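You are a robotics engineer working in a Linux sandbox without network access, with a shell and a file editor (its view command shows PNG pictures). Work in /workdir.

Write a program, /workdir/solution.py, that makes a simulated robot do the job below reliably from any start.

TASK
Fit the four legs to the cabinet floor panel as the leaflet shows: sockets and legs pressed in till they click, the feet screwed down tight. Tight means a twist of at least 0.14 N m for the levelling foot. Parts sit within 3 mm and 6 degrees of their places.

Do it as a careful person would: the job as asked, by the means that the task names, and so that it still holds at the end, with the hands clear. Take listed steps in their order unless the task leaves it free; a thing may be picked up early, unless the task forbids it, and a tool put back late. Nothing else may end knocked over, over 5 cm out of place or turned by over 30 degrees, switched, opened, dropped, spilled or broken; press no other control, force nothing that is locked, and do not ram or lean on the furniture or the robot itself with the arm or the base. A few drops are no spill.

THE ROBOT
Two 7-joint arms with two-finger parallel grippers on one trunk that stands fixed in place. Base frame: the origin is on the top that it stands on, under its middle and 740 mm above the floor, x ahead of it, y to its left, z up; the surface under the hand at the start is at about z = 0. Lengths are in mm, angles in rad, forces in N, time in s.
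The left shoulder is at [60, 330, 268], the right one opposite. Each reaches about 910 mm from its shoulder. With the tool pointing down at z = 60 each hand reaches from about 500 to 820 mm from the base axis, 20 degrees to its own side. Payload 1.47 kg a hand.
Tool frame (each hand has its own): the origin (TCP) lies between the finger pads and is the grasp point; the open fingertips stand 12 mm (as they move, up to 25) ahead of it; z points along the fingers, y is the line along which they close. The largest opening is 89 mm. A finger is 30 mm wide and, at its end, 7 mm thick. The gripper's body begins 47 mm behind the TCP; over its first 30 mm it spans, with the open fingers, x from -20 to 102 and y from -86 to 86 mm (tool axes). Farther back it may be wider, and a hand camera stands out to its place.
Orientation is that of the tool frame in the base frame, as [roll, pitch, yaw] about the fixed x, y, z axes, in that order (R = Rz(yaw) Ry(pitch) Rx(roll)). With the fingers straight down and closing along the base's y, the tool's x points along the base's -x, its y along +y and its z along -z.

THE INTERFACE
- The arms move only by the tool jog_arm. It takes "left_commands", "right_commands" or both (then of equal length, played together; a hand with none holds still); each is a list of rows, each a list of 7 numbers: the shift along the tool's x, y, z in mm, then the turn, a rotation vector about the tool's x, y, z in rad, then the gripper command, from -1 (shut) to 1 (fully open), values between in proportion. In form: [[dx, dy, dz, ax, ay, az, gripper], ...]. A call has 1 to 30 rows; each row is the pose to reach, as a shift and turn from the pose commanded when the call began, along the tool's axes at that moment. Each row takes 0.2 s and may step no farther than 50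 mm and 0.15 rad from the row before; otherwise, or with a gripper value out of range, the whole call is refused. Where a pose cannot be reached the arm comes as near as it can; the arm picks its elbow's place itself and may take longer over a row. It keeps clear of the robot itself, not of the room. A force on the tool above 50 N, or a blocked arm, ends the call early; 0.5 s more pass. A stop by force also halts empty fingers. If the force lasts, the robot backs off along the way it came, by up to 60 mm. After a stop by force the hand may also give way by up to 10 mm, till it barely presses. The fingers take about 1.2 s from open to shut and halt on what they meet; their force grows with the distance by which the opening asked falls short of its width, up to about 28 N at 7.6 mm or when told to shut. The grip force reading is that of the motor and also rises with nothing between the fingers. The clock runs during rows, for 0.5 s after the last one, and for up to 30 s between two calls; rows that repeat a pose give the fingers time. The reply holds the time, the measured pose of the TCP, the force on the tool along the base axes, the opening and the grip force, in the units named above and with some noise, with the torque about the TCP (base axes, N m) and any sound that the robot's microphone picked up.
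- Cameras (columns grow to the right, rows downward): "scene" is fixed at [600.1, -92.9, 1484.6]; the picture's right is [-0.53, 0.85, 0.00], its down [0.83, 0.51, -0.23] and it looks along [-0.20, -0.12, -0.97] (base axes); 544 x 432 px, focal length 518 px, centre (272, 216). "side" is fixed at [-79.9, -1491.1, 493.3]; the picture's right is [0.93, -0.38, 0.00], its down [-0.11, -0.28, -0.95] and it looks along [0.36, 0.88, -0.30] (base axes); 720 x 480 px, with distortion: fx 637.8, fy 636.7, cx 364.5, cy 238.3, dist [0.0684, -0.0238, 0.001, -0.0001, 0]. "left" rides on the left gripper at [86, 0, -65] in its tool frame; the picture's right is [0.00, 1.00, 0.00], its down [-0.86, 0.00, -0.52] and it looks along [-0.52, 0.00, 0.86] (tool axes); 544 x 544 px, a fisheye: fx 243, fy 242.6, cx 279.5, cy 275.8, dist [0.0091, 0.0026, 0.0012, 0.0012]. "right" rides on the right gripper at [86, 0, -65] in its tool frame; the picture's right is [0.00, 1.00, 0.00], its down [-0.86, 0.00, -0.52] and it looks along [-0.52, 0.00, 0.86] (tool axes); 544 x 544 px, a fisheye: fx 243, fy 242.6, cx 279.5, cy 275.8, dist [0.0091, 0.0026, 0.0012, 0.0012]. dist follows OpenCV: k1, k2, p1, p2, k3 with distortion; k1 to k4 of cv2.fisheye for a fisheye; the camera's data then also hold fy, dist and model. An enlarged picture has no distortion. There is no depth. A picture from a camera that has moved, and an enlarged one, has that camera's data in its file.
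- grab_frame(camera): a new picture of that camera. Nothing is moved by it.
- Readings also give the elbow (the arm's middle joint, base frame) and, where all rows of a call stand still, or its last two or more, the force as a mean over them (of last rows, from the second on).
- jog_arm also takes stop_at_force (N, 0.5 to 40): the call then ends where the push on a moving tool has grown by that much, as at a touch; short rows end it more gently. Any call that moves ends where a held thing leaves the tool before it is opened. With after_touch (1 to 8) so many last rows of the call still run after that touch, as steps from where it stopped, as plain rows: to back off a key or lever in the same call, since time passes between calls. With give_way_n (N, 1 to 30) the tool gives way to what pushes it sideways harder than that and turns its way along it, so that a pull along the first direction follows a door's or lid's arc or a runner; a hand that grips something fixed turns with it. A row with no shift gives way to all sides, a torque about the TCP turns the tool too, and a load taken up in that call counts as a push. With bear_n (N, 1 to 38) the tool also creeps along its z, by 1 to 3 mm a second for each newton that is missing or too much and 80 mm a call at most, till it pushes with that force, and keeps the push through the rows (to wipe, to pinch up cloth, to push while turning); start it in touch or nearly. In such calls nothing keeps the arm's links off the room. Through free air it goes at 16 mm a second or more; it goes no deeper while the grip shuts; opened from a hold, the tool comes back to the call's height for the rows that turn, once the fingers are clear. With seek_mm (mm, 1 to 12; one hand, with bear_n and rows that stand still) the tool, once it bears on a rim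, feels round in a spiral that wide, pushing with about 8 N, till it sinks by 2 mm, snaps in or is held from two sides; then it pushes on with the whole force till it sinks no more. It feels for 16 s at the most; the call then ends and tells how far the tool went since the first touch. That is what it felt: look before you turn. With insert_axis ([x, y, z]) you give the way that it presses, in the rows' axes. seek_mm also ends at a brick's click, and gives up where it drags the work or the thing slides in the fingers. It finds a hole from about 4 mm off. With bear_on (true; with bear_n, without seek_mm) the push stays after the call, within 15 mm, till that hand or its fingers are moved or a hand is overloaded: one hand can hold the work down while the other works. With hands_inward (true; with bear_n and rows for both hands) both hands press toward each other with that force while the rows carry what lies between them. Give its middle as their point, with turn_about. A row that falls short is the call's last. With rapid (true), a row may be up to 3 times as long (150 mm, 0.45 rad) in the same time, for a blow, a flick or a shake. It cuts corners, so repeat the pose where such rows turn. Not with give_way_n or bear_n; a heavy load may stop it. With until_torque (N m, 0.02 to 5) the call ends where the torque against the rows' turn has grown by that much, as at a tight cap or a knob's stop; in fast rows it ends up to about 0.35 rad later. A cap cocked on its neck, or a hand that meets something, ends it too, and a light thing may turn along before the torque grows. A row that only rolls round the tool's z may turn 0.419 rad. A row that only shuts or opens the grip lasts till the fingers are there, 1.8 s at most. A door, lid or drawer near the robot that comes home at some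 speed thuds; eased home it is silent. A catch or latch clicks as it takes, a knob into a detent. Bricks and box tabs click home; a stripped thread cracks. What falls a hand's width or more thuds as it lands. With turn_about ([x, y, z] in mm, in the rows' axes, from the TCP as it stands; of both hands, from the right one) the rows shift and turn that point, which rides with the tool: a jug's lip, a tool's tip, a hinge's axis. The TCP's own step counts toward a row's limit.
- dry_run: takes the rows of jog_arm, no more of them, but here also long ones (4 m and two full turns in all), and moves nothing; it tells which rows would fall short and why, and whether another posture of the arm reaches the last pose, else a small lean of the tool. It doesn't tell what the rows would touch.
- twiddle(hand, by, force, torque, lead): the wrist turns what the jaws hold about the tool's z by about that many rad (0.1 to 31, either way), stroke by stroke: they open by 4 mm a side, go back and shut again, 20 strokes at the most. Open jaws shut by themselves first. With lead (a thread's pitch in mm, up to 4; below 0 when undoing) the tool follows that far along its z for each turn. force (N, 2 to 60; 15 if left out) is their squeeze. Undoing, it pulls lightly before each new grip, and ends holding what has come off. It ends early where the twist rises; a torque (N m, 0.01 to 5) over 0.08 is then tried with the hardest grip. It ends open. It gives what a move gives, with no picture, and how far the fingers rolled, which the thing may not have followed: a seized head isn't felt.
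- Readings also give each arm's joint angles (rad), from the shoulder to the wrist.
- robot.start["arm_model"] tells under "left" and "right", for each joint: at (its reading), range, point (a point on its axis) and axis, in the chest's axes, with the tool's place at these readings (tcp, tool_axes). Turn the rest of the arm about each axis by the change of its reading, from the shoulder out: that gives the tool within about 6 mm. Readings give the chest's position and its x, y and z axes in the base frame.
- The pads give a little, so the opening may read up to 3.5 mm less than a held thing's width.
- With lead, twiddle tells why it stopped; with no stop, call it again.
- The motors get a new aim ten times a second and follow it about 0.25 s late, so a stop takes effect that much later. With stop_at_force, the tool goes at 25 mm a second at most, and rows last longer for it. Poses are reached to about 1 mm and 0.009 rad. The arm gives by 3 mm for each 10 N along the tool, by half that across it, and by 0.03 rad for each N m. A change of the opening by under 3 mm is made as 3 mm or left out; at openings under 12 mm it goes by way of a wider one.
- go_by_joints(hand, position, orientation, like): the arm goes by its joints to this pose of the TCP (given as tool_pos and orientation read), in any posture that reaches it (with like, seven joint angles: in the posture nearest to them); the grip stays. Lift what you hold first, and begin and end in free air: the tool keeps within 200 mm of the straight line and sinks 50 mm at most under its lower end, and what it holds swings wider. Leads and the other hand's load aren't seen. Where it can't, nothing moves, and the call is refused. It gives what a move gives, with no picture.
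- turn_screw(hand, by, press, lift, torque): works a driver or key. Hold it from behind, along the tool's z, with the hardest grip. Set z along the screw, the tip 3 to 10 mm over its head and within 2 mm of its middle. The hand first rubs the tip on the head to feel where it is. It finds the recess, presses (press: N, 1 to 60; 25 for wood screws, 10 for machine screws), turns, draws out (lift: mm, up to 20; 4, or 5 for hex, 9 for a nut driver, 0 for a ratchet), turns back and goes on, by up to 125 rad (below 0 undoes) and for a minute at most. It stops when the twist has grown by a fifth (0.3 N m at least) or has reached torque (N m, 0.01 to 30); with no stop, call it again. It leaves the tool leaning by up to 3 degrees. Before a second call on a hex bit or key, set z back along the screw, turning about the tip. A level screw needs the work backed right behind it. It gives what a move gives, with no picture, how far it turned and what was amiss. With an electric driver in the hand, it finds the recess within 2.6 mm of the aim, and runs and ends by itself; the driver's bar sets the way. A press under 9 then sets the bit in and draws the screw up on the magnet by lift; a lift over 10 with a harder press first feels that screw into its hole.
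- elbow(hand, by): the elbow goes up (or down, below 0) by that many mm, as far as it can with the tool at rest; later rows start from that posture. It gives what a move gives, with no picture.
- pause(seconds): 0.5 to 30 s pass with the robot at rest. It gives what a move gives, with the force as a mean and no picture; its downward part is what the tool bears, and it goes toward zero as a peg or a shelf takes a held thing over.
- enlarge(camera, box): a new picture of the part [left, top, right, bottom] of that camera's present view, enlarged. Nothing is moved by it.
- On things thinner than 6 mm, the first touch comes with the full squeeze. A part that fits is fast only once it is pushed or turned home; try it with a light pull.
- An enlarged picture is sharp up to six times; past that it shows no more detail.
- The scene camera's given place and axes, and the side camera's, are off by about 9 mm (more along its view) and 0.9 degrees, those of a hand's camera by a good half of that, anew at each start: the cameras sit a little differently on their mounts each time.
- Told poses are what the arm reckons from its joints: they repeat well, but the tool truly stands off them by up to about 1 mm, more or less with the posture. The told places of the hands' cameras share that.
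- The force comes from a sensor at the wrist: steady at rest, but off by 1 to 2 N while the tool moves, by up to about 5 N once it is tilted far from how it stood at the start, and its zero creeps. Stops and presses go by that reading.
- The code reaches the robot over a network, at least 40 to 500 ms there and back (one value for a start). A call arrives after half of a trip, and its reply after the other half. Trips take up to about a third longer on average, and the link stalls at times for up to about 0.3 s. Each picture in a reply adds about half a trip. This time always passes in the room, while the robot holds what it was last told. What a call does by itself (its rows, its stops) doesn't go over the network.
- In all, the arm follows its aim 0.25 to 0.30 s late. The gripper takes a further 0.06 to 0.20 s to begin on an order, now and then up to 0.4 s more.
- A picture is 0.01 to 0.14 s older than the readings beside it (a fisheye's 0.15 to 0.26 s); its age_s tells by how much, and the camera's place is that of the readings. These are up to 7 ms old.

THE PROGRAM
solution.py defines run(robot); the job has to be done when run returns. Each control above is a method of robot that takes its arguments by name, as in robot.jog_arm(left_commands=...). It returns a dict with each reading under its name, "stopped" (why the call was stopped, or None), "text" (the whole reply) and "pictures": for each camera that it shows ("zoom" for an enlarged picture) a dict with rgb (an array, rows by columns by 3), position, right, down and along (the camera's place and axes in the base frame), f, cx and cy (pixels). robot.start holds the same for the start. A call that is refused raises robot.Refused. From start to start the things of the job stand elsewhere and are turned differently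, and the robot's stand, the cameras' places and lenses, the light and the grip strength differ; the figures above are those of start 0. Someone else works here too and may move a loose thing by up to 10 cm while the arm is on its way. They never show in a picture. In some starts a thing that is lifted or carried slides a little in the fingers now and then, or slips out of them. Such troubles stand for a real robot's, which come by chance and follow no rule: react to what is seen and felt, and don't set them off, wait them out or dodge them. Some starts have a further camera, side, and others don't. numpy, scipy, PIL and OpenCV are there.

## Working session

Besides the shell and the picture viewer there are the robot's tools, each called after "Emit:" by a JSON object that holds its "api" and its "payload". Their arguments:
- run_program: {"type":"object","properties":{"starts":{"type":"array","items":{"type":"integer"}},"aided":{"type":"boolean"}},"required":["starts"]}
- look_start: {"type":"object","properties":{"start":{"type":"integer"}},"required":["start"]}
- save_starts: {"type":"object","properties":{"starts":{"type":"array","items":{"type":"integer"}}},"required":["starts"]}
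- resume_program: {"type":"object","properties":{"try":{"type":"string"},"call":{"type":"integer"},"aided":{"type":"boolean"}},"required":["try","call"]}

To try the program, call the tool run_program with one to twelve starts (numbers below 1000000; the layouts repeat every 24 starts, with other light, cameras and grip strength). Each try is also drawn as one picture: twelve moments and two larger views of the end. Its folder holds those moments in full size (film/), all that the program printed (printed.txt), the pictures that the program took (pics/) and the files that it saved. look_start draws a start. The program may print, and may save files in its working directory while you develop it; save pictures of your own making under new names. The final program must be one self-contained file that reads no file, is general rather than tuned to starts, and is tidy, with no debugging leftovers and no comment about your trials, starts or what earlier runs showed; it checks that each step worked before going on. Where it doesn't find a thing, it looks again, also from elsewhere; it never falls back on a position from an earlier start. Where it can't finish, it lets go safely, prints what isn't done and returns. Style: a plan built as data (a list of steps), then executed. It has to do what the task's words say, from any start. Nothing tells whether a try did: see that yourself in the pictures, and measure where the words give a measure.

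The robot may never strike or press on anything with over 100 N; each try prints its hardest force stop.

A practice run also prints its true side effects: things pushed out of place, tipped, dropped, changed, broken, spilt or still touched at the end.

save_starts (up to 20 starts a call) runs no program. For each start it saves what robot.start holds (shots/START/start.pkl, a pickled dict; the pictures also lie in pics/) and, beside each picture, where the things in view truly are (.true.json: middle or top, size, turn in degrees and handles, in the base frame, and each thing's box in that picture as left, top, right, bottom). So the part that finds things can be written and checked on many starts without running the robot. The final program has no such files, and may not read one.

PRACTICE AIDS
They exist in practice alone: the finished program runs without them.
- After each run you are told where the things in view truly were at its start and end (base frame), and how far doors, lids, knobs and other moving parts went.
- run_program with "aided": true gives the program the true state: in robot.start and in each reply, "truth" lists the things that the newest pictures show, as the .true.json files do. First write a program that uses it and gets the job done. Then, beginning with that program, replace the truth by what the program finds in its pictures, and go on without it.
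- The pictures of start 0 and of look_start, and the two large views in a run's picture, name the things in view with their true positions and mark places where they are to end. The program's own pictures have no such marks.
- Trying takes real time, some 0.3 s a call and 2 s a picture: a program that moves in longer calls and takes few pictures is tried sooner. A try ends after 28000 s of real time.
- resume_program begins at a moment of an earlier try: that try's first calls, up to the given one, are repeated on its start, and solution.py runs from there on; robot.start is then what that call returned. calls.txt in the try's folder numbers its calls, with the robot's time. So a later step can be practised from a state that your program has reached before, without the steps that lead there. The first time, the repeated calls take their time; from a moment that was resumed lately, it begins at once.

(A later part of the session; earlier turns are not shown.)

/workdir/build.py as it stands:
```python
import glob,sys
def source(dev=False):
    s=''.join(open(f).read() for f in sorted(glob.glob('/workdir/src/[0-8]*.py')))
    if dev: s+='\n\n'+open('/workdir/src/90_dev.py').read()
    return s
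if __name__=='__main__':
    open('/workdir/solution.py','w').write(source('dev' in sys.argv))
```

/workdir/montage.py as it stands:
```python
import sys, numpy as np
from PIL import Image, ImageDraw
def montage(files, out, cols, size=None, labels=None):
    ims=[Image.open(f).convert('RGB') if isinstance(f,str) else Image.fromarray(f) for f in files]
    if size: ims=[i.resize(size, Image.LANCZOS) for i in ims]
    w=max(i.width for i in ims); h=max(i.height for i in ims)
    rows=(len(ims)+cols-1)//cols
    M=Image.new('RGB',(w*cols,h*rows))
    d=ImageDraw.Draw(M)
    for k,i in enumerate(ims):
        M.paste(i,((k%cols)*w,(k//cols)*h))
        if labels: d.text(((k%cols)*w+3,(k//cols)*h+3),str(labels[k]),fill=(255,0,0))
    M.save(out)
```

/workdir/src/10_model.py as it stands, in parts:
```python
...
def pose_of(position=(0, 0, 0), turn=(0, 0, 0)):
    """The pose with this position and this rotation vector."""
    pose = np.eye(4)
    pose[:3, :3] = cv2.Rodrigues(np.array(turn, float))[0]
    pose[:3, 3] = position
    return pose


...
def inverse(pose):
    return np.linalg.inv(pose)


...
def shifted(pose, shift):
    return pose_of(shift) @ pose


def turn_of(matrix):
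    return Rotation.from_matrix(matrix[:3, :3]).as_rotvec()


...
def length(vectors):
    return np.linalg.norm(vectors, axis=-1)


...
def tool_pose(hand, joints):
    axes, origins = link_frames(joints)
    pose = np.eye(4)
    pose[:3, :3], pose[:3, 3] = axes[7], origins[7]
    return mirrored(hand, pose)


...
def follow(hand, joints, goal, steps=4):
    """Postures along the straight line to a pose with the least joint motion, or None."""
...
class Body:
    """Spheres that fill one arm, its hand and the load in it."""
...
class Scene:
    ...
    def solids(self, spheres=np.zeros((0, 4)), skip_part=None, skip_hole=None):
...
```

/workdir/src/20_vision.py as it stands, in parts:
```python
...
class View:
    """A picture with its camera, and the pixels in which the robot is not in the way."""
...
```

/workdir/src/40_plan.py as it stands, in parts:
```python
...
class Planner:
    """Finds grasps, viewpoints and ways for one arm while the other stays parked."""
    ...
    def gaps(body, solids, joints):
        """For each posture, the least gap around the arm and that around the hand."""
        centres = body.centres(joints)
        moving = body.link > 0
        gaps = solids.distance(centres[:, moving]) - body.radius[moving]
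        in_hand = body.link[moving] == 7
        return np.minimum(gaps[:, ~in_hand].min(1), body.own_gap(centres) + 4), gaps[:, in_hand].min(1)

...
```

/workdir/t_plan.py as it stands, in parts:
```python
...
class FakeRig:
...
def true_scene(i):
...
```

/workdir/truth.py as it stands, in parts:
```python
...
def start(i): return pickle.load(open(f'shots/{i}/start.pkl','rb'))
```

```bash
cd /workdir; cat solution.py | head -120; cat t_parts.py; cat truth.py; cat t_world.py; ls runs; ls runs/005_start0
```

```text
import numpy as np, time
from scipy.spatial.transform import Rotation as Rot
def rpy2R(r): return Rot.from_euler('xyz',r).as_matrix()
def R2rpy(R): return Rot.from_matrix(R).as_euler('xyz')
def down(yaw=0,tilt=0,head=0):
    R=Rot.from_euler('z',yaw).as_matrix()@np.diag([-1.,1,-1])
    ax=np.array([np.sin(head),-np.cos(head),0])
    return Rot.from_rotvec(ax*tilt).as_matrix()@R
class B:
    def __init__(s,robot):
        s.r=robot; s.last=robot.start; s.g={'left':1,'right':1}
    def pose(s,h): return np.array(s.last[h+'_tool_pos']),rpy2R(s.last[h+'_orientation'])
    def call(s,name,show=True,**k):
        t=time.time()
        try: r=getattr(s.r,name)(**k)
        except s.r.Refused as e:
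            print(name,'REFUSED',e); return None
        if 'left_tool_pos' in r: s.last=r
        if show:
            h='left' if ('left_commands' in k or k.get('hand')=='left') else 'right'
            other='right' if h=='left' else 'left'
            print('>>',name,{a:b for a,b in k.items() if 'commands' not in a},'real %.1f'%(time.time()-t),list(r.get('pictures',{})))
            print('  ',' | '.join(l for l in r['text'].split('\n') if not l.startswith((other+'_','chest')) and 'joint' not in l[:14] and 'elbow' not in l[:12]).replace(h+'_',''))
        return r
    def rows(s,h,p,R=None,g=None,n=None,step=40,hold=0):
        p0,R0=s.pose(h)
        if R is None: R=R0
        if g is not None: s.g[h]=g
        d=R0.T@(np.array(p,float)-p0); w=Rot.from_matrix(R0.T@R).as_rotvec()
        n=n or int(max(1,np.ceil(np.linalg.norm(d)/step),np.ceil(np.linalg.norm(w)/0.13)))
        rows=[[*(d*k/n),*(w*k/n),s.g[h]] for k in range(1,n+1)]
        rows+=[rows[-1]]*hold
        return [[float(x) for x in r] for r in rows]
    def jog(s,h,p,R=None,g=None,n=None,step=40,hold=0,show=True,**k):
        return s.call('jog_arm',show=show,**{h+'_commands':s.rows(h,p,R,g,n,step,hold)},**k)
    def goj(s,h,p,R,like=None,show=True):
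        k={} if like is None else {'like':[float(x) for x in like]}
        return s.call('go_by_joints',show=show,hand=h,position=[float(x) for x in p],orientation=[float(x) for x in R2rpy(R)],**k)
import numpy as np, cv2, json
from PIL import Image
class Cam:
    def __init__(s,d):
        s.p=np.array(d['position'],float); s.R=np.array([d['right'],d['down'],d['along']],float)
        u,_,v=np.linalg.svd(s.R); s.R=u@v
        s.f=np.array([d['f'],d.get('fy',d['f'])]); s.c=np.array([d['cx'],d['cy']]); s.model=d.get('model'); s.k=np.array(d.get('dist',[0]*5),float)
        s.rgb=d.get('rgb')
    def proj(s,P):
        c=(np.asarray(P,float)-s.p)@s.R.T
        if s.model=='fisheye':
            r=np.hypot(c[...,0],c[...,1])+1e-9; th=np.arctan2(r,c[...,2]); t2=th*th
            td=th*(1+t2*(s.k[0]+t2*(s.k[1]+t2*(s.k[2]+t2*s.k[3]))))
            xy=c[...,:2]*(td/r)[...,None]
        else:
            xy=c[...,:2]/c[...,2:]
            if s.model=='radial':
                x,y=xy[...,0],xy[...,1];r2=x*x+y*y;k=s.k;g=1+r2*(k[0]+r2*(k[1]+r2*k[4]))
                xy=np.stack([x*g+2*k[2]*x*y+k[3]*(r2+2*x*x),y*g+k[2]*(r2+2*y*y)+2*k[3]*x*y],-1)
        return xy*s.f+s.c
    def ray(s,uv):
        xy=(np.asarray(uv,float)-s.c)/s.f
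        if s.model=='fisheye':
            td=np.hypot(xy[...,0],xy[...,1])+1e-9; th=td.copy()
            for _ in range(6):
                t2=th*th; th=td/(1+t2*(s.k[0]+t2*(s.k[1]+t2*(s.k[2]+t2*s.k[3]))))
            c=np.concatenate([xy*(np.sin(th)/td)[...,None],np.cos(th)[...,None]],-1)
        else:
            c=np.concatenate([xy,np.ones(xy.shape[:-1]+(1,))],-1); c/=np.linalg.norm(c,axis=-1,keepdims=True)
        return c@s.R
    def plane(s,uv,z):
        d=s.ray(uv); return s.p+d*((z-s.p[2])/d[...,2])[...,None]
def load(f):
    d=json.load(open(f.replace('.png','.json'))); d['rgb']=np.array(Image.open(f).convert('RGB')); return Cam(d)
import json
def run(robot):
    b=B(robot);L=[]
    def shot(tag,dz,w):
        c=C.proj(b.pose('left')[0]+[0,0,dz])
        r=b.call('enlarge',camera='right',box=[int(c[0]-w),int(c[1]-w),int(c[0]+w),int(c[1]+w)],show=False)
        L.append(dict(tag=tag,**{k:v for k,v in b.last.items() if 'tool_pos' in k or 'orient' in k or 'width' in k or 'angles' in k}))
    J=lambda *a,**k:b.jog(*a,show=False,hold=1,**k)
    J('right',[380,-250,300],down(0))
    J('right',[380,-180,300],down(-np.pi/2,1.0,np.pi/2))
    J('right',[380,-150,270],down(-np.pi/2,1.9,np.pi/2))
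    C=Cam(b.call('grab_frame',camera='right',show=False)['pictures']['right']);print(C.p);L.append({})
    z0=C.p[2]
    J('left',[380,250,z0-60],down(0))
    shot('side',70,70)
    J('left',[380,250,z0-60],down(-np.pi/2))
    for g in(1,0.3,-0.25,-1):
        J('left',[380,250,z0-60],g=g,n=8); shot('front',70,70)
    for P,z,R in(([302,351],44,down(0)),([401,411],38,down(0)),([516,453],25,down(np.radians(-27)))):
        J('left',[*P,150],R,g=0.9);J('left',[*P,z],R);J('left',[*P,z],g=-1);J('left',[*P,200])
        J('left',[380,100,z0+22],down(0 if z==25 else -np.pi/2));shot('part',-15,48)
        J('left',[*P,200],R);J('left',[*P,z],R);J('left',[*P,z],g=0.9);J('left',[*P,150])
    json.dump(L,open('L.json','w'))
from build import source
exec(source())
from truth import *
from montage import montage
import time,pickle,sys
def spheres_of(s):
    return np.concatenate([Body(h,s[h+'_gripper_width']).spheres(np.array(s[h+'_joint angles'])) for h in HANDS]+[beads(*c) for c in fixed_cylinders() if c[1][2]>20])
W=pickle.load(open('worlds.pkl','rb'))
KIND={'corner socket':'socket','threaded leg':'leg','levelling foot':'foot'}
COL={'socket':(255,255,0),'leg':(255,0,0),'foot':(0,255,255)}
def draw(v,F,parts,doubts):
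    im=v.rgb.copy();im[~F.known]*=.6;im[F.patch&F.known]+=(60,0,60);im=np.clip(im,0,255).astype(np.uint8)
    for p in parts:
        rel=v.to_camera@p.pose
        for u in v.image_of(apply(rel,part_outline(v,p.shape,rel).points)): cv2.circle(im,tuple(np.round(u).astype(int)),0,COL[p.kind])
        cv2.putText(im,p.kind[0]+str(p.rest),tuple(v.project(apply(p.pose,(0,0,p.shape[-1][1]))).astype(int)),0,.4,COL[p.kind])
    for d in doubts: cv2.circle(im,tuple(v.project(d).astype(int)),5,(0,255,0))
    return im
if __name__=='__main__':
  ims=[];stat=[]
  for i in map(int,sys.argv[1:]):
    s=start(i);T=truth(i)
    for c in HANDS:
        t=time.time()
        v=View(c,s['pictures'][c],spheres_of(s));sc=Scene();sc.bench,sc.leaflet,sc.panel=W[i if i else 24]
        v.hide(v.hull(sc.leaflet_corners()))
        e,pan,sup,hits=calibrate([v],sc);sc.panel=pan;v.mount(e);v.hide(v.hull(sc.leaflet_corners()))
        t1=time.time()
        F=PartFinder(v,sc);parts,doubts=F.search(SIGHT)
        out=''
        for p in parts:
            tr=min((x for x in T if x['name'] in KIND),key=lambda x:length(p.middle[:2]-x['centre'][:2]))
            d=length(p.middle[:2]-tr['centre'][:2]);dy=(np.degrees(yaw_of(p.pose))-tr['yaw']+180)%360-180 if p.kind=='leg' else 0
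            bad=KIND[tr['name']]!=p.kind or p.rest or d>25 or abs(dy)>12
            if bad: out+=f" !{p.kind}{p.rest}/{KIND[tr['name']]} d{d:.0f} y{dy:.0f} r{p.distance:.0f}"
        print(i,c,'sup %.2f %d'%(sup,hits),len(parts),'doubts',len(doubts),'cl',len(F.clutter()),'%.1f %.1f'%(t1-t,time.time()-t1),out)
        ims.append(draw(v,F,parts,doubts))
  montage(ims[:12],'m1.png',4)
import json,glob,pickle,numpy as np
def truth(i):
    seen={}
    for f in sorted(glob.glob(f'shots/{i}/pics/*.true.json')):
        for t in json.load(open(f))['things']:
            seen[(t['name'],tuple(t['centre']))]=t
    return list(seen.values())
def start(i): return pickle.load(open(f'shots/{i}/start.pkl','rb'))
from build import source
exec(source())
from truth import *
from montage import montage
import time,pickle,sys
def spheres_of(s):
    return np.concatenate([Body(h,s[h+'_gripper_width']).spheres(np.array(s[h+'_joint angles'])) for h in HANDS]+[beads(*c) for c in fixed_cylinders() if c[1][2]>20])
ims=[];W={}
for i in range(40):
    s=start(i);T=truth(i);t=time.time()
    V=[View(c,s['pictures'][c],spheres_of(s)) for c in('left','right','scene')]
    sc=Scene();sc.bench=find_bench(V)
    sc.panel=find_panel(V,sc.inset(sc.bench,BENCH,at_height(GRID,0))>100)
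    sc.leaflet,sc.bench=find_leaflet(V,sc)
    out=''
    for n,p,off in(('panel',sc.panel,0),('leaflet',sc.leaflet,0)):
        tr=[x for x in T if n in x['name']]
        if tr: out+=f" {n} {np.round(p[:2,3]-tr[0]['centre'][:2])} {(np.degrees(yaw_of(p))-tr[0]['yaw']+90)%180-90:.1f}"
    print(i,out,'bench',sc.bench[:2,3],round(np.degrees(yaw_of(sc.bench))),'%.1f'%(time.time()-t))
    W[i]=(sc.bench,sc.leaflet,sc.panel)
    if i in(2,12,22,15):
        for v in V:
            im=v.rgb.copy();im[~v.clear]=im[~v.clear]*.5+(100,0,0);im[v.wood&v.clear]*=(.7,1,.7);ims.append(im.astype(np.uint8))
pickle.dump(W,open('worlds.pkl','wb'))
montage(ims,'m1.png',3,(544,480))
003_start0
004_start0
005_start0
006_start0
007_start0
008_start0
009_start0
010_start18
011_start11
012_start18
013_start18
calls.txt
film
film.png
pics
printed.txt
solution.py
```

View /workdir/start0/pics/000_scene.png

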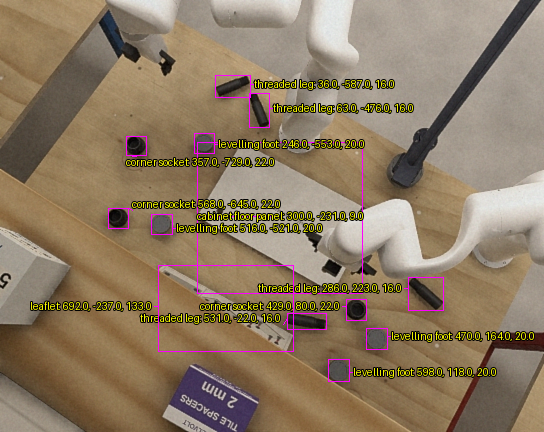

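View /workdir/maps.png

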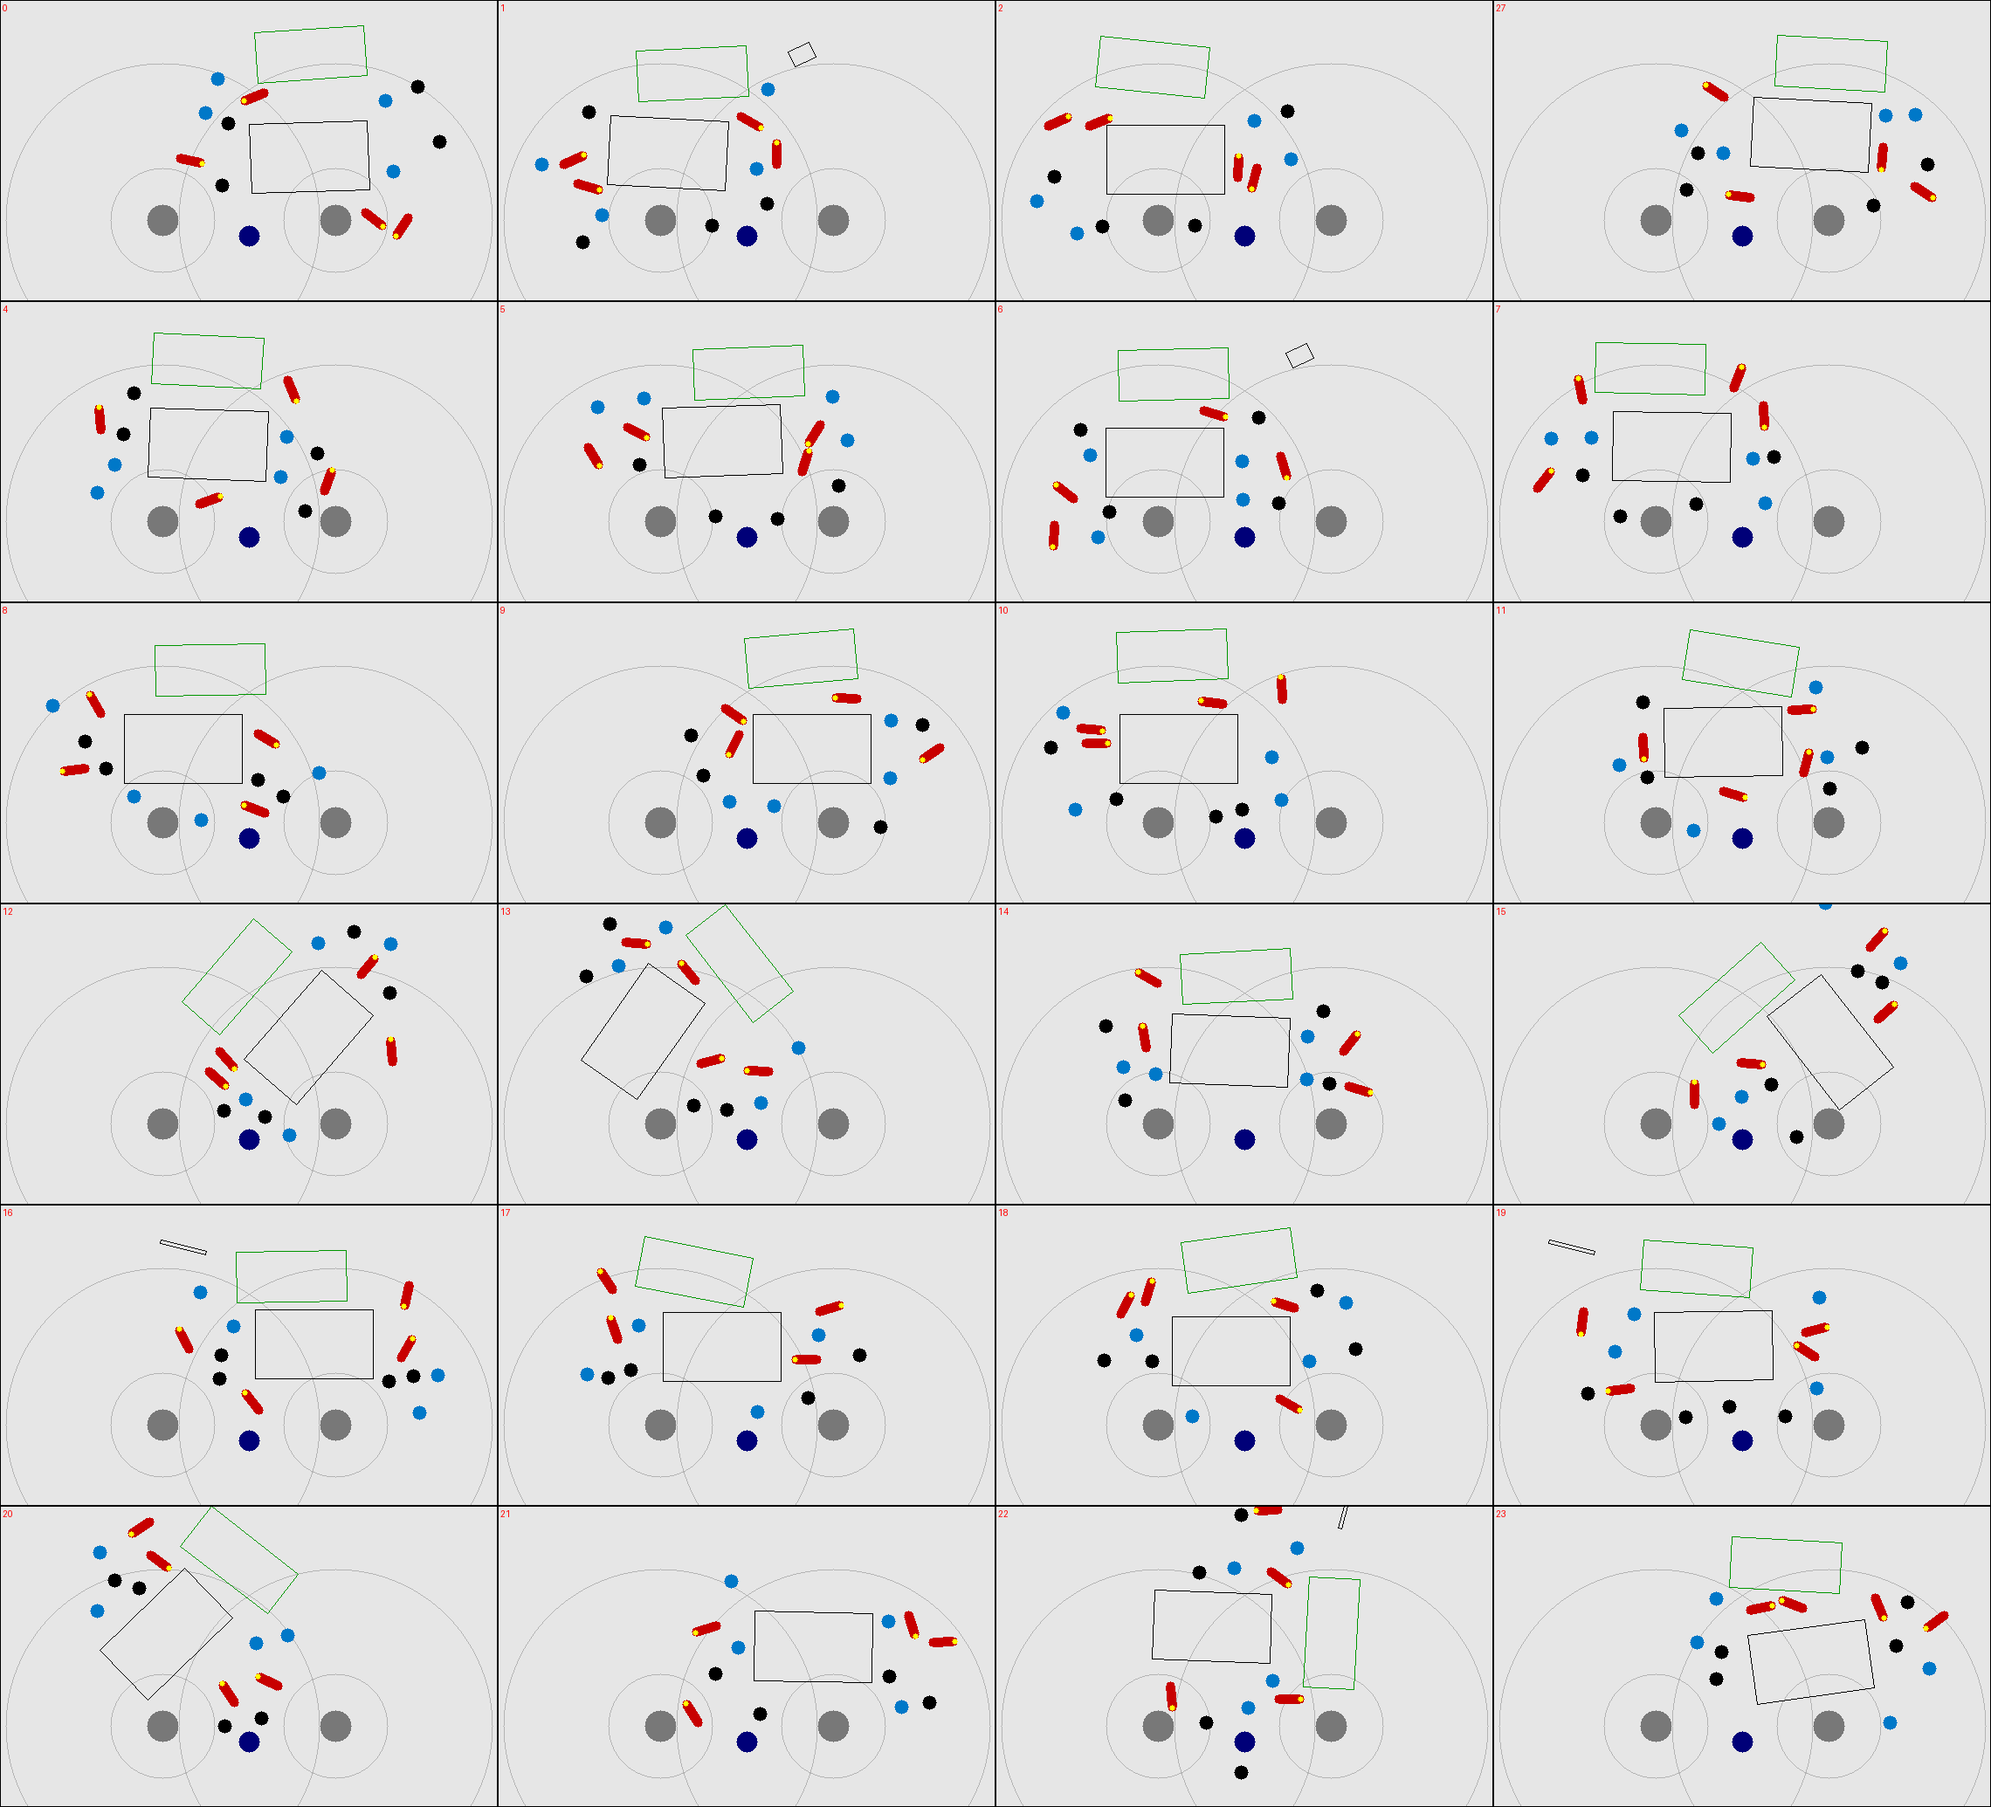

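```bash
cd /workdir; for r in 004 005 006 007; do echo "=== $r"; cut -c1-520 runs/${r}_start0/printed.txt | grep -v '^$' | head -60 | cut -c1-600 > /tmp/$r.txt; wc /tmp/$r.txt; done; grep -h -o "stopped[^|]*" runs/*/printed.txt | sort | uniq -c | sort -rn | head -30; grep -h "REFUSED" runs/*/printed.txt | head; sed -n 1,200p runs/005_start0/solution.py | sed -n '/^def run/,$p'
```

```text
=== 004
  42  726 4968 /tmp/004.txt
=== 005
  48 1094 6933 /tmp/005.txt
=== 006
  39  586 3779 /tmp/006.txt
=== 007
  21  402 2510 /tmp/007.txt
      2 stopped in row 3 (left hand): it sank and bears again, or is held from two sides; the commanded pose is now the measured one
      2 stopped in row 1 (left hand): the force on the tool changed by as much as was asked; the commanded pose now lies on the row's line, as far along as the tool got
      1 stopped: the twist at the wrist rose to the torque asked for
      1 stopped', 'text', 'taken', 'truth', 'pictures'])
      1 stopped', 'text', 't', 'left_tool_pos', 'left_orientation', 'left_force', 'left_moment', 'left_gripper_width', 'left_grasp_force', 'left_joint angles', 'left_elbow', 'right_tool_pos', 'right_orientation', 'right_force', 'right_moment', 'right_gripper_width', 'right_grasp_force', 'right_joint angles', 'right_elbow', 'chest position', 'chest axes', 'truth', 'pictures', 'arm_model'])
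      1 stopped', 'text', 't', 'left_tool_pos', 'left_orientation', 'left_force', 'left_moment', 'left_gripper_width', 'left_grasp_force', 'left_joint angles', 'left_elbow', 'right_tool_pos', 'right_orientation', 'right_force', 'right_moment', 'right_gripper_width', 'right_grasp_force', 'right_joint angles', 'right_elbow', "left joints allow a turn about the tool's z of", 'chest position', 'chest axes', 'truth', 'pictures'])
      1 stopped', 'text', 't', 'chest position', 'chest axes', 'fingers rolled', 'strokes', 'truth', 'pictures']
      1 stopped', 'text', '2.68 times; it has an f, cx and cy of its own', 'truth', 'pictures']) 2.68 times; it has an f, cx and cy of its own
      1 stopped in row 5 (left hand): the force on the tool changed by as much as was asked; the commanded pose now lies on the row's line, as far along as the tool got
      1 stopped in row 3 (left hand): the torque grew by the amount asked; the None [('socket', 28.0, -27.0), ('leg', 76.0, 117.0), ('foot', 121.0, -8.0)]
      1 stopped in row 3 (left hand): the torque grew by the amount asked; the None [('socket', 28.0, -26.0), ('leg', 76.0, 120.0), ('foot', 121.0, -5.0)]
      1 stopped in row 2 (left hand): the torque grew by the amount asked; the None [('socket', 28.0, -34.0), ('leg', 76.0, 93.0), ('foot', 121.0, -39.0)]
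      1 stopped in row 2 (left hand): the torque grew by the amount asked; the None [('socket', 28.0, -31.0), ('leg', 76.0, 102.0), ('foot', 121.0, -26.0)]
      1 stopped in row 2 (left hand): the torque grew by the amount asked; the None [('socket', 28.0, -31.0), ('leg', 76.0, 100.0), ('foot', 121.0, -31.0)]
      1 stopped in row 2 (left hand): the torque grew by the amount asked; the None [('socket', 28.0, -25.0), ('leg', 76.0, 122.0), ('foot', 121.0, -3.0)]
      1 stopped in row 2 (left hand): the force on the tool changed by as much as was asked; the commanded pose now lies on the row's line, as far along as the tool got
go_by_joints REFUSED it found no way there; nothing moved
def run(robot):
    b=B(robot)
    H=np.array([379.3,-52.1,18])
    b.goj('right',[100,-700,350],down(0),show=False)
    b.goj('left',[429,80,120],down(0),show=False)
    b.jog('left',[429,80,44],show=False)
    b.jog('left',[429,80,44],g=-1)
    b.jog('left',[429,80,90],show=False)
    b.jog('left',[H[0],H[1],90],show=False)
    b.jog('left',[H[0],H[1],68],hold=2)
    b.call('grab_frame',camera='left',show=False)
    b.jog('left',[H[0],H[1],40],stop_at_force=5)
    p,R=b.pose('left')
    r=b.call('jog_arm',left_commands=[[0,0,0,0,0,0,-1]]*3,bear_n=38,seek_mm=5)
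    b.call('pause',seconds=0.5)
    tr(b.call('grab_frame',camera='left',show=False),'',H)
    b.call('enlarge',camera='side',box=[260,150,380,260],show=False)
    b.jog('left',[H[0],H[1],b.pose('left')[0][2]],g=1)
    b.jog('left',[H[0],H[1],150],show=False)
    tr(b.call('grab_frame',camera='left',show=False),'',H)
    # leg
    c=np.array([286,223,16.5]);ya=np.radians(-102);a=np.array([np.cos(ya),np.sin(ya),0]);Z=np.array([0,0,1.])
    t=np.radians(40)
    z=-np.cos(t)*Z-np.sin(t)*a; x=np.sin(t)*Z-np.cos(t)*a; R=np.array([x,np.cross(z,x),z]).T
    g=c+a*5; tcp=g-z*17
    b.goj('left',tcp-z*60+Z*60,R)
    b.call('grab_frame',camera='left',show=False)
    b.jog('left',tcp-z*40,R,g=0.3,show=False)
    b.jog('left',tcp,R,stop_at_force=8)
    b.jog('left',tcp,R,g=-1)
    b.call('grab_frame',camera='left',show=False)
    b.call('enlarge',camera='side',box=[200,150,320,260],show=False)
    p0,R0=b.pose('left')
    bot=R0.T@(c-a*52.5-p0); al=R0.T@a; print(bot,al)
    b.jog('left',tcp+Z*150,R)
    # upright: hand comes from the shoulder's side
    hd=np.array([H[0]-60,H[1]-330,0]);hd/=np.linalg.norm(hd)
    z=-np.sin(t)*Z+np.cos(t)*hd; x=-np.cos(t)*Z-np.sin(t)*hd; R=np.array([x,np.cross(z,x),z]).T
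    print(R@al)
    top=np.array([H[0],H[1],50.])
    b.goj('left',top+Z*60-R@bot,R)
    b.jog('left',top+Z*6-R@bot,R,hold=2)
    b.call('grab_frame',camera='left',show=False)
    b.call('enlarge',camera='side',box=[260,150,380,260],show=False)
    b.jog('left',top-Z*30-R@bot,R,stop_at_force=5)
    r=b.call('jog_arm',left_commands=[[0,0,0,0,0,0,-1]]*3,bear_n=38,seek_mm=5,insert_axis=[float(v) for v in -al])
    b.call('pause',seconds=0.5)
    tr(b.call('grab_frame',camera='left',show=False),'',H)
    b.call('enlarge',camera='side',box=[260,150,380,260],show=False)
    p,R=b.pose('left')
    b.jog('left',p,g=1)
    b.jog('left',p-R[:,2]*50+Z*60,show=False)
    tr(b.call('grab_frame',camera='left',show=False),'',H)
    # foot
    b.goj('left',[470,164,150],down(0),show=False)
    b.jog('left',[470,164,40],show=False)
    b.jog('left',[470,164,40],g=-1)
    b.call('grab_frame',camera='left',show=False)
    b.jog('left',[470,164,200],show=False)
    b.jog('left',[H[0],H[1],200],show=False)
    b.jog('left',[H[0],H[1],180],hold=2)
    b.call('grab_frame',camera='left',show=False)
    b.call('enlarge',camera='side',box=[260,130,380,260],show=False)
    b.jog('left',[H[0],H[1],140],stop_at_force=4)
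    tr(b.call('grab_frame',camera='left',show=False),'',H)
    b.call('enlarge',camera='side',box=[260,130,380,260],show=False)
    b.call('twiddle',hand='left',by=25,force=20,torque=0.2,lead=3)
    tr(b.call('grab_frame',camera='left',show=False),'',H)
    b.call('enlarge',camera='side',box=[260,130,380,260],show=False)
```

```bash
cd /workdir; grep -h -A1 -E "seek_mm|twiddle" runs/00[4-9]_start0/printed.txt | cut -c1-900 | head -40
```

```text
>> jog_arm {'bear_n': 38, 'seek_mm': 5} real 7.8 []
   t: 20.0 | tool_pos: [375.6, -50.8, 47.3] | orientation: [3.14, -0.003, 3.142] | force: [-1.9, 1.0, -3.4] | mean force: [-0.81, 1.38, 8.24] | moment: [-0.15, 0.01, 0.08] | gripper_width: 41.9 | grasp_force: 26.7 | the left tool went since the first touch: [-4.6, 3.0, -14.1] | heard: snap | stopped in row 3 (left hand): it sank and bears again, or is held from two sides; the commanded pose is now the measured one
--
>> jog_arm {'bear_n': 38, 'seek_mm': 5, 'insert_axis': [0.7661290433451101, -0.0006186126209217879, 0.6426864758663678]} real 3.5 []
   t: 45.9 | tool_pos: [369.3, -40.7, 90.5] | orientation: [-3.131, 0.911, 2.27] | force: [-2.9, 1.7, 1.2] | mean force: [-3.58, 2.34, 10.44] | moment: [-0.04, -0.03, 0.05] | gripper_width: 32.3 | grasp_force: 27.9 | the left tool went since the first touch: [-2.1, 1.1, -25.9] | heard: snap | stopped in row 3 (left hand): it sank and bears again, or is held from two sides; the commanded pose is now the measured one
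--
>> twiddle {'hand': 'left', 'by': 25, 'force': 20, 'torque': 0.2, 'lead': 3} real 46.3 []
   t: 128.1 | tool_pos: [378.2, -51.2, 159.6] | orientation: [3.128, -0.005, -1.065] | force: [0.4, 0.4, -0.1] | mean force: [0.24, 0.32, -0.22] | moment: [-0.07, 0.06, 0.01] | gripper_width: 70.7 | grasp_force: 0.1 | fingers rolled: 19.897 | strokes: 7
--
>> jog_arm {'bear_n': 10, 'seek_mm': 4} real 17.1 []
   t: 81.7 | tool_pos: [373.7, -53.3, 150.0] | orientation: [-3.136, 0.009, 3.129] | force: [7.5, -2.1, 8.1] | mean force: [-0.15, 1.53, 7.14] | moment: [-0.09, -0.03, 0.02] | gripper_width: 57.0 | grasp_force: 27.2 | the left tool went since the first touch: [-4.8, -1.2, -0.1]
--
>> twiddle {'hand': 'left', 'by': 31, 'force': 20, 'torque': 0.2, 'lead': 3} real 52.0 []
   t: 136.8 | tool_pos: [378.4, -51.2, 142.8] | orientation: [3.126, -0.007, 1.051] | force: [0.2, 0.4, -0.2] | mean force: [0.11, 0.53, -0.21] | moment: [-0.08, 0.04, 0.01] | gripper_width: 70.4 | grasp_force: 0.0 | fingers rolled: 18.727 | strokes: 8 | stopped: the twist at the wrist rose to the torque asked for
```

```bash
cd /workdir; cat > t_tmp.py <<'EOF'
from build import source
exec(source())
from truth import *
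from t_plan import true_scene, FakeRig
for i in range(24):
    s=start(i);sc=true_scene(i);rig=FakeRig(s);P=Planner(sc,rig);out=''
    for h in HANDS:
        tool=pose_of(s[h+'_tool_pos'],Rotation.from_euler('xyz',s[h+'_orientation']).as_rotvec())
        v=View(h,s['pictures'][h],np.zeros((0,4)))
        d=inverse(tool@CAMERA)@v.told
        so=P.solids(h,parked=False);b=Body(h)
        q=rig.q[h];g0=np.minimum(*P.gaps(b,so,q[None]))[0]
        res=[]
        for z in (300,350,380):
            w=follow(h,q,shifted(tool,max(z-tool[2,3],0)*UP))
            if w is None: res.append(None);continue
            qq=np.tile(w[-1],(24,1));qq[:,6]=SPINS-np.pi
            res.append(round(np.minimum(*P.gaps(b,so,qq)).min()))
        out+=f" | {h} {tool[:3,3].round()} cam {length(d[:3,3]):.2f} {length(turn_of(d)):.4f} fk {length(tool_pose(h,q)[:3,3]-tool[:3,3]):.1f} g0 {g0:.0f} {res}"
    print(i,out)
EOF
OMP_NUM_THREADS=1 python3 t_tmp.py
```

```text
0  | left [388. -51. 330.] cam 1.56 0.0017 fk 0.7 g0 51 [51, 51, 51] | right [ 195. -707.  298.] cam 1.24 0.0020 fk 0.3 g0 51 [51, 51, 51]
1  | left [ 67. 730. 349.] cam 2.67 0.0017 fk 0.6 g0 51 [51, 51, 51] | right [463.  13. 331.] cam 1.59 0.0024 fk 1.1 g0 51 [51, 51, 38]
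2  | left [186. 710. 320.] cam 1.04 0.0015 fk 0.8 g0 51 [51, 51, 51] | right [388.  52. 306.] cam 1.27 0.0024 fk 0.4 g0 51 [51, 51, 51]
3  | left [390. -37. 336.] cam 1.41 0.0032 fk 0.6 g0 51 [51, 51, 51] | right [  68. -730.  302.] cam 1.14 0.0033 fk 0.3 g0 51 [51, 51, 51]
4  | left [412. 490. 294.] cam 1.34 0.0018 fk 0.5 g0 51 [51, 51, 51] | right [462.  27. 295.] cam 0.82 0.0015 fk 0.8 g0 51 [51, 51, 51]
5  | left [440. 315. 265.] cam 1.07 0.0022 fk 0.2 g0 51 [51, 51, 51] | right [379. -97. 322.] cam 1.20 0.0010 fk 0.9 g0 51 [51, 51, 51]
6  | left [ 68. 730. 290.] cam 1.25 0.0014 fk 0.8 g0 51 [51, 51, 51] | right [457.  72. 253.] cam 1.62 0.0023 fk 1.1 g0 51 [51, 51, 41]
7  | left [ 68. 730. 297.] cam 1.14 0.0046 fk 0.7 g0 51 [51, 51, 51] | right [457.  71. 242.] cam 1.12 0.0043 fk 0.5 g0 51 [51, 51, 51]
8  | left [ 67. 731. 333.] cam 2.90 0.0007 fk 0.6 g0 51 [51, 51, 51] | right [463.   3. 333.] cam 1.57 0.0010 fk 0.4 g0 51 [51, 51, 51]
9  | left [387. -58. 295.] cam 2.59 0.0030 fk 0.5 g0 51 [51, 51, 51] | right [ 186. -710.  325.] cam 1.05 0.0028 fk 0.4 g0 51 [51, 51, 51]
10  | left [378. 471. 335.] cam 1.20 0.0024 fk 0.2 g0 51 [51, 51, 51] | right [462.  22. 301.] cam 1.57 0.0011 fk 0.5 g0 51 [51, 51, 51]
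11  | left [446. 293. 277.] cam 1.18 0.0021 fk 0.8 g0 51 [51, 51, 51] | right [ 446. -127.  241.] cam 1.49 0.0010 fk 0.8 g0 51 [51, 51, 51]
12  | left [463. -17. 343.] cam 1.48 0.0017 fk 0.5 g0 26 [26, 25, 19] | right [ 363. -528.  311.] cam 1.31 0.0015 fk 0.4 g0 51 [51, 51, 51]
13  | left [423. 482. 274.] cam 1.82 0.0011 fk 0.6 g0 51 [51, 51, 51] | right [462.  26. 346.] cam 0.89 0.0021 fk 0.3 g0 30 [30, 30, 23]
14  | left [415. 336. 288.] cam 1.51 0.0006 fk 0.4 g0 51 [51, 51, 51] | right [381. -91. 328.] cam 0.94 0.0019 fk 0.2 g0 51 [51, 51, 51]
15  | left [383. -77. 342.] cam 1.37 0.0012 fk 0.8 g0 51 [51, 51, 51] | right [ 432. -473.  247.] cam 1.14 0.0016 fk 0.6 g0 51 [51, 51, 51]
16  | left [462. -34. 219.] cam 1.14 0.0023 fk 0.4 g0 51 [51, 51, 51] | right [  69. -730.  349.] cam 1.70 0.0024 fk 0.1 g0 51 [51, 51, 51]
17  | left [210. 701. 342.] cam 1.03 0.0007 fk 0.6 g0 51 [51, 51, 51] | right [527. -16. 304.] cam 1.33 0.0015 fk 0.9 g0 51 [39, 51, 32]
18  | left [427. 180. 299.] cam 1.46 0.0008 fk 0.3 g0 51 [51, 51, 51] | right [ 428. -177.  261.] cam 1.24 0.0010 fk 0.3 g0 51 [51, 51, 51]
19  | left [499. 402. 261.] cam 1.53 0.0013 fk 1.2 g0 51 [51, 51, 34] | right [457. -75. 271.] cam 1.41 0.0012 fk 0.8 g0 51 [51, 51, 51]
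20  | left [371. 430. 308.] cam 1.08 0.0027 fk 1.0 g0 51 [51, 51, 51] | right [389.  46. 298.] cam 1.53 0.0030 fk 0.8 g0 51 [51, 43, 40]
21  | left [386. -59. 313.] cam 1.18 0.0012 fk 0.9 g0 51 [51, 51, 51] | right [  68. -730.  349.] cam 1.42 0.0022 fk 0.4 g0 51 [51, 51, 51]
22  | left [421. 192. 279.] cam 1.60 0.0018 fk 0.5 g0 51 [51, 51, 51] | right [ 666. -330.  216.] cam 0.87 0.0023 fk 0.6 g0 -1 [-1, -42, -68]
23  | left [388. -53. 288.] cam 1.23 0.0014 fk 0.7 g0 51 [51, 51, 51] | right [ 187. -710.  315.] cam 1.09 0.0022 fk 0.5 g0 51 [51, 51, 51]
```

```bash
cd /workdir; cat > t_tmp.py <<'EOF'
from build import source
exec(source())
from truth import *
np.set_printoptions(suppress=True,linewidth=200)
for i in list(range(10))+[24,25,32]:
    s=start(i);out=''
    for h in HANDS:
        tool=pose_of(s[h+'_tool_pos'],Rotation.from_euler('xyz',s[h+'_orientation']).as_rotvec())
        v=View(h,s['pictures'][h],np.zeros((0,4)))
        d=inverse(tool)@v.told
        fk=tool_pose(h,np.array(s[h+'_joint angles']))
        out+=f" | {h} {d[:3,3].round(2)} {(turn_of(d@inverse(CAMERA))*1000).round(1)} fk {(inverse(fk)@v.told)[:3,3].round(2)}"
    print(i,out)
print(s['pictures']['left'].keys(), s['pictures']['left']['position'],s['pictures']['left']['right'])
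EOF
OMP_NUM_THREADS=1 python3 t_tmp.py; cat ba2.py | head -40; ls runs/013_start18 runs/012_start18 runs/011_start11
```

```text
0  | left [ 87.2    0.03 -64.  ] [-1.7 -0.  -0. ] fk [ 86.99   0.66 -64.04] | right [ 86.4    0.62 -64.  ] [-2.  -0.2 -0.4] fk [ 86.47   0.51 -64.09]
1  | left [ 84.63  -0.29 -62.73] [-0.2 -1.7 -0.3] fk [ 85.12  -0.24 -62.53] | right [ 86.3  -0.7 -63.6] [ 0.6 -1.  -2.1] fk [ 86.95  -0.29 -63.13]
2  | left [ 85.87  -0.45 -64.07] [-0.2 -1.5  0.1] fk [ 85.85  -0.35 -64.63] | right [ 86.6   -0.19 -63.9 ] [-1.2 -2.1 -0.1] fk [ 86.39  -0.1  -63.6 ]
3  | left [ 86.7    0.71 -64.  ] [-2.9 -0.7 -1.1] fk [ 86.71   1.04 -63.53] | right [ 85.7    0.01 -63.9 ] [-3.3 -0.1 -0.2] fk [ 85.92   0.05 -64.06]
4  | left [ 86.67   0.9  -64.27] [ 0.   1.2 -1.3] fk [ 86.83   1.25 -64.11] | right [ 86.2    0.37 -64.3 ] [ 0.2 -0.5 -1.4] fk [ 86.28   0.38 -63.62]
5  | left [ 85.47  -0.03 -64.07] [0.  0.9 2. ] fk [ 85.62  -0.2  -63.99] | right [ 86.17  -0.59 -63.97] [ 0.  -0.8  0.6] fk [ 86.24  -0.1  -64.58]
6  | left [ 86.4   -0.88 -64.2 ] [-1.  -0.1  0.9] fk [ 87.06  -0.91 -63.81] | right [ 86.8    0.13 -63.6 ] [-1.3 -0.1  1.9] fk [ 87.02   0.67 -64.31]
7  | left [ 86.8    0.41 -64.3 ] [-0.9 -1.2 -4.3] fk [ 87.52   0.48 -64.11] | right [ 86.2    0.01 -63.9 ] [-0.7 -1.4 -4. ] fk [ 86.11   0.53 -63.97]
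8  | left [ 85.33  -1.16 -62.43] [-0.4  0.3  0.5] fk [ 85.53  -0.68 -62.74] | right [ 86.97   0.18 -63.77] [0.  0.6 0.8] fk [ 86.75   0.19 -63.92]
9  | left [ 88.1   -0.59 -63.6 ] [ 0.1 -3.  -0.2] fk [ 88.64  -0.39 -63.68] | right [ 86.3    0.06 -64.  ] [ 1.3 -2.5 -0.5] fk [ 86.25   0.38 -63.74]
24  | left [ 86.5   0.7 -64.2] [ 1.2 -0.2 -0.4] fk [ 86.41   1.19 -64.04] | right [ 86.     0.07 -64.  ] [ 2.2 -0.1  0.2] fk [ 86.33  -0.04 -63.91]
25  | left [ 87.2   -0.76 -63.8 ] [-0.4 -2.3 -2. ] fk [ 87.53  -0.92 -63.48] | right [ 86.97   0.64 -63.67] [ 0.1 -2.2 -1.5] fk [ 86.38  -0.   -64.22]
32  | left [ 85.6    0.01 -64.  ] [-0.4 -1.2  1.2] fk [ 85.62  -0.01 -65.04] | right [ 86.1   -0.31 -63.9 ] [ 0.4 -1.9  1.3] fk [ 85.92  -0.8  -63.79]
dict_keys(['position', 'right', 'down', 'along', 'f', 'cx', 'cy', 'fy', 'dist', 'model', 'age_s', 'rgb']) [-17.5 730.2 367.9] [ 0.0006  1.     -0.0002]
exec(open('ba_test.py').read().split('import copy')[0])
import copy
np.set_printoptions(precision=2,suppress=True,linewidth=200)
M=np.array([[0,1,0],[-.8564,0,-.5164],[-.5164,0,.8564]])
LL=dict(zip(F,L))
for f,l in LL.items():
    h='left' if 'left' in f else 'right'; C=load(f)
    p=np.array(l[h+'_tool_pos']);R=rpy2R(l[h+'_orientation'])
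    d=R.T@(C.p-p)-[86,0,-65]
    print(h,p,np.array(l[h+'_orientation']),d,R@d,1000*Rot.from_matrix(M@(C.R@R).T).as_rotvec())
def run(h,tool):
    def res(x):
        out=[];e=x[3:]
        for f,C,k,uv in obs[h]:
            D=copy.copy(C)
            if tool:
                l=LL[f];p=np.array(l[h+'_tool_pos']);R=rpy2R(l[h+'_orientation']);D.p=p+R@[86,0,-65];D.R=M@R.T
            D.p=D.p+e[:3]@D.R; D.R=Rot.from_rotvec(e[3:6]).as_matrix()@D.R
            out+=list((D.proj(panel_pts(x,H*[175,85]))[k]-uv)/0.3)
        return np.array(out+list(e[:3]/8)+list(e[3:6]/0.01))
    r=least_squares(res,[340,50,-np.pi/2]+[0]*6,x_scale='jac',loss='soft_l1')
    print(h,tool,0.3*np.sqrt(np.mean(r.fun**2)),r.x*[1,1,57.3,1,1,1,57.3,57.3,57.3])
for h in obs:
    for t in(0,1): run(h,t)
runs/011_start11:
Q.json
calls.txt
film
film.png
pics
printed.txt
solution.py

runs/012_start18:
L.json
calls.txt
film
film.png
pics
printed.txt
solution.py

runs/013_start18:
L.json
calls.txt
film
film.png
pics
printed.txt
solution.py
```

```bash
cd /workdir; OMP_NUM_THREADS=1 python3 ba2.py | tail -24
```

```text
[ 86.59829751   1.24032861 -64.29810613] [[ 4.78290269e-04  9.99999040e-01  1.30035789e-03]
 [-8.55731803e-01  1.08211847e-03 -5.17418505e-01]
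 [-5.17419416e-01 -8.65281368e-04  8.55731500e-01]]
[ 8.74618151e+01  3.93304752e-02 -6.44875132e+01] [[ 2.81259207e-03  9.99996028e-01  1.83242076e-04]
 [-8.55181936e-01  2.50026625e-03 -5.18321913e-01]
 [-5.18320312e-01  1.30112279e-03  8.55185571e-01]]
left [379.9 100.2 249.4] [ 3.14  0.   -3.14] [0.6  1.24 0.7 ] [-0.6   1.24 -0.7 ] [-1.22 -0.87 -1.08]
left [330.   80.1 230.3] [3.14 0.   1.94] [1.46 0.04 0.51] [-0.49  1.38 -0.51] [-2.27  1.3  -2.5 ]
left [329.3  67.9 190.2] [-3.14  0.01  1.36] [ 1.01 -0.66  0.57] [-0.44  1.12 -0.57] [ 1.18  1.   -0.95]
left [336.4  86.4 179.6] [-3.14 -0.01  1.42] [ 1.4  -0.57  0.84] [-0.36  1.47 -0.83] [-0.19 -0.28 -0.34]
left [299.7 199.7 109.2] [-3.14  0.   -3.14] [0.61 0.87 1.04] [-0.61  0.87 -1.04] [-0.1   0.2   0.85]
left [400.1 100.  250.9] [ 3.14 -0.41  3.14] [0.21 1.02 1.21] [-0.67  1.02 -1.03] [-2.05 -0.34 -0.29]
right [379.6   0.2 250.7] [ 3.14  0.   -3.14] [-0.36  0.31  0.66] [ 0.36  0.31 -0.66] [ 0.23 -0.09  0.17]
right [330.2  19.9 230.7] [-3.14  0.   -1.94] [-0.07 -0.22  1.1 ] [ 0.23 -0.01 -1.1 ] [-1.09 -1.19  0.81]
right [330.5  32.2 189. ] [ 3.14  0.   -1.36] [ 0.12 -0.28  0.9 ] [ 0.3  -0.06 -0.9 ] [ 1.02 -0.55 -1.24]
right [379.6 -81.1 120.2] [-3.14 -0.   -1.64] [-0.18 -0.57  0.97] [ 0.59  0.13 -0.97] [-1.46  1.64  0.26]
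right [300.5 -99.  110.5] [ 3.14  0.   -3.14] [-0.43  0.18  1.03] [ 0.43  0.19 -1.03] [0.69 0.57 0.03]
right [400.7  -0.5 249.8] [ 3.14 -0.41  3.14] [-0.36 -0.1   0.75] [ 0.03 -0.1  -0.83] [-0.88  0.    0.31]
left 0 0.19340823270367286 [340.56  51.09 -89.56  -1.46   5.9    0.49   0.01  -0.66   0.4 ]
left 1 0.28813706086971963 [340.39  49.89 -89.64  -2.1    5.22   0.96   0.06  -0.69   0.35]
right 0 0.3528701253143301 [342.05  50.78 -90.16   1.59   1.7  -11.72   0.27   0.02  -0.47]
right 1 0.4254409845097428 [341.44  50.62 -90.1    1.87   1.53 -11.02   0.22   0.06  -0.43]
```

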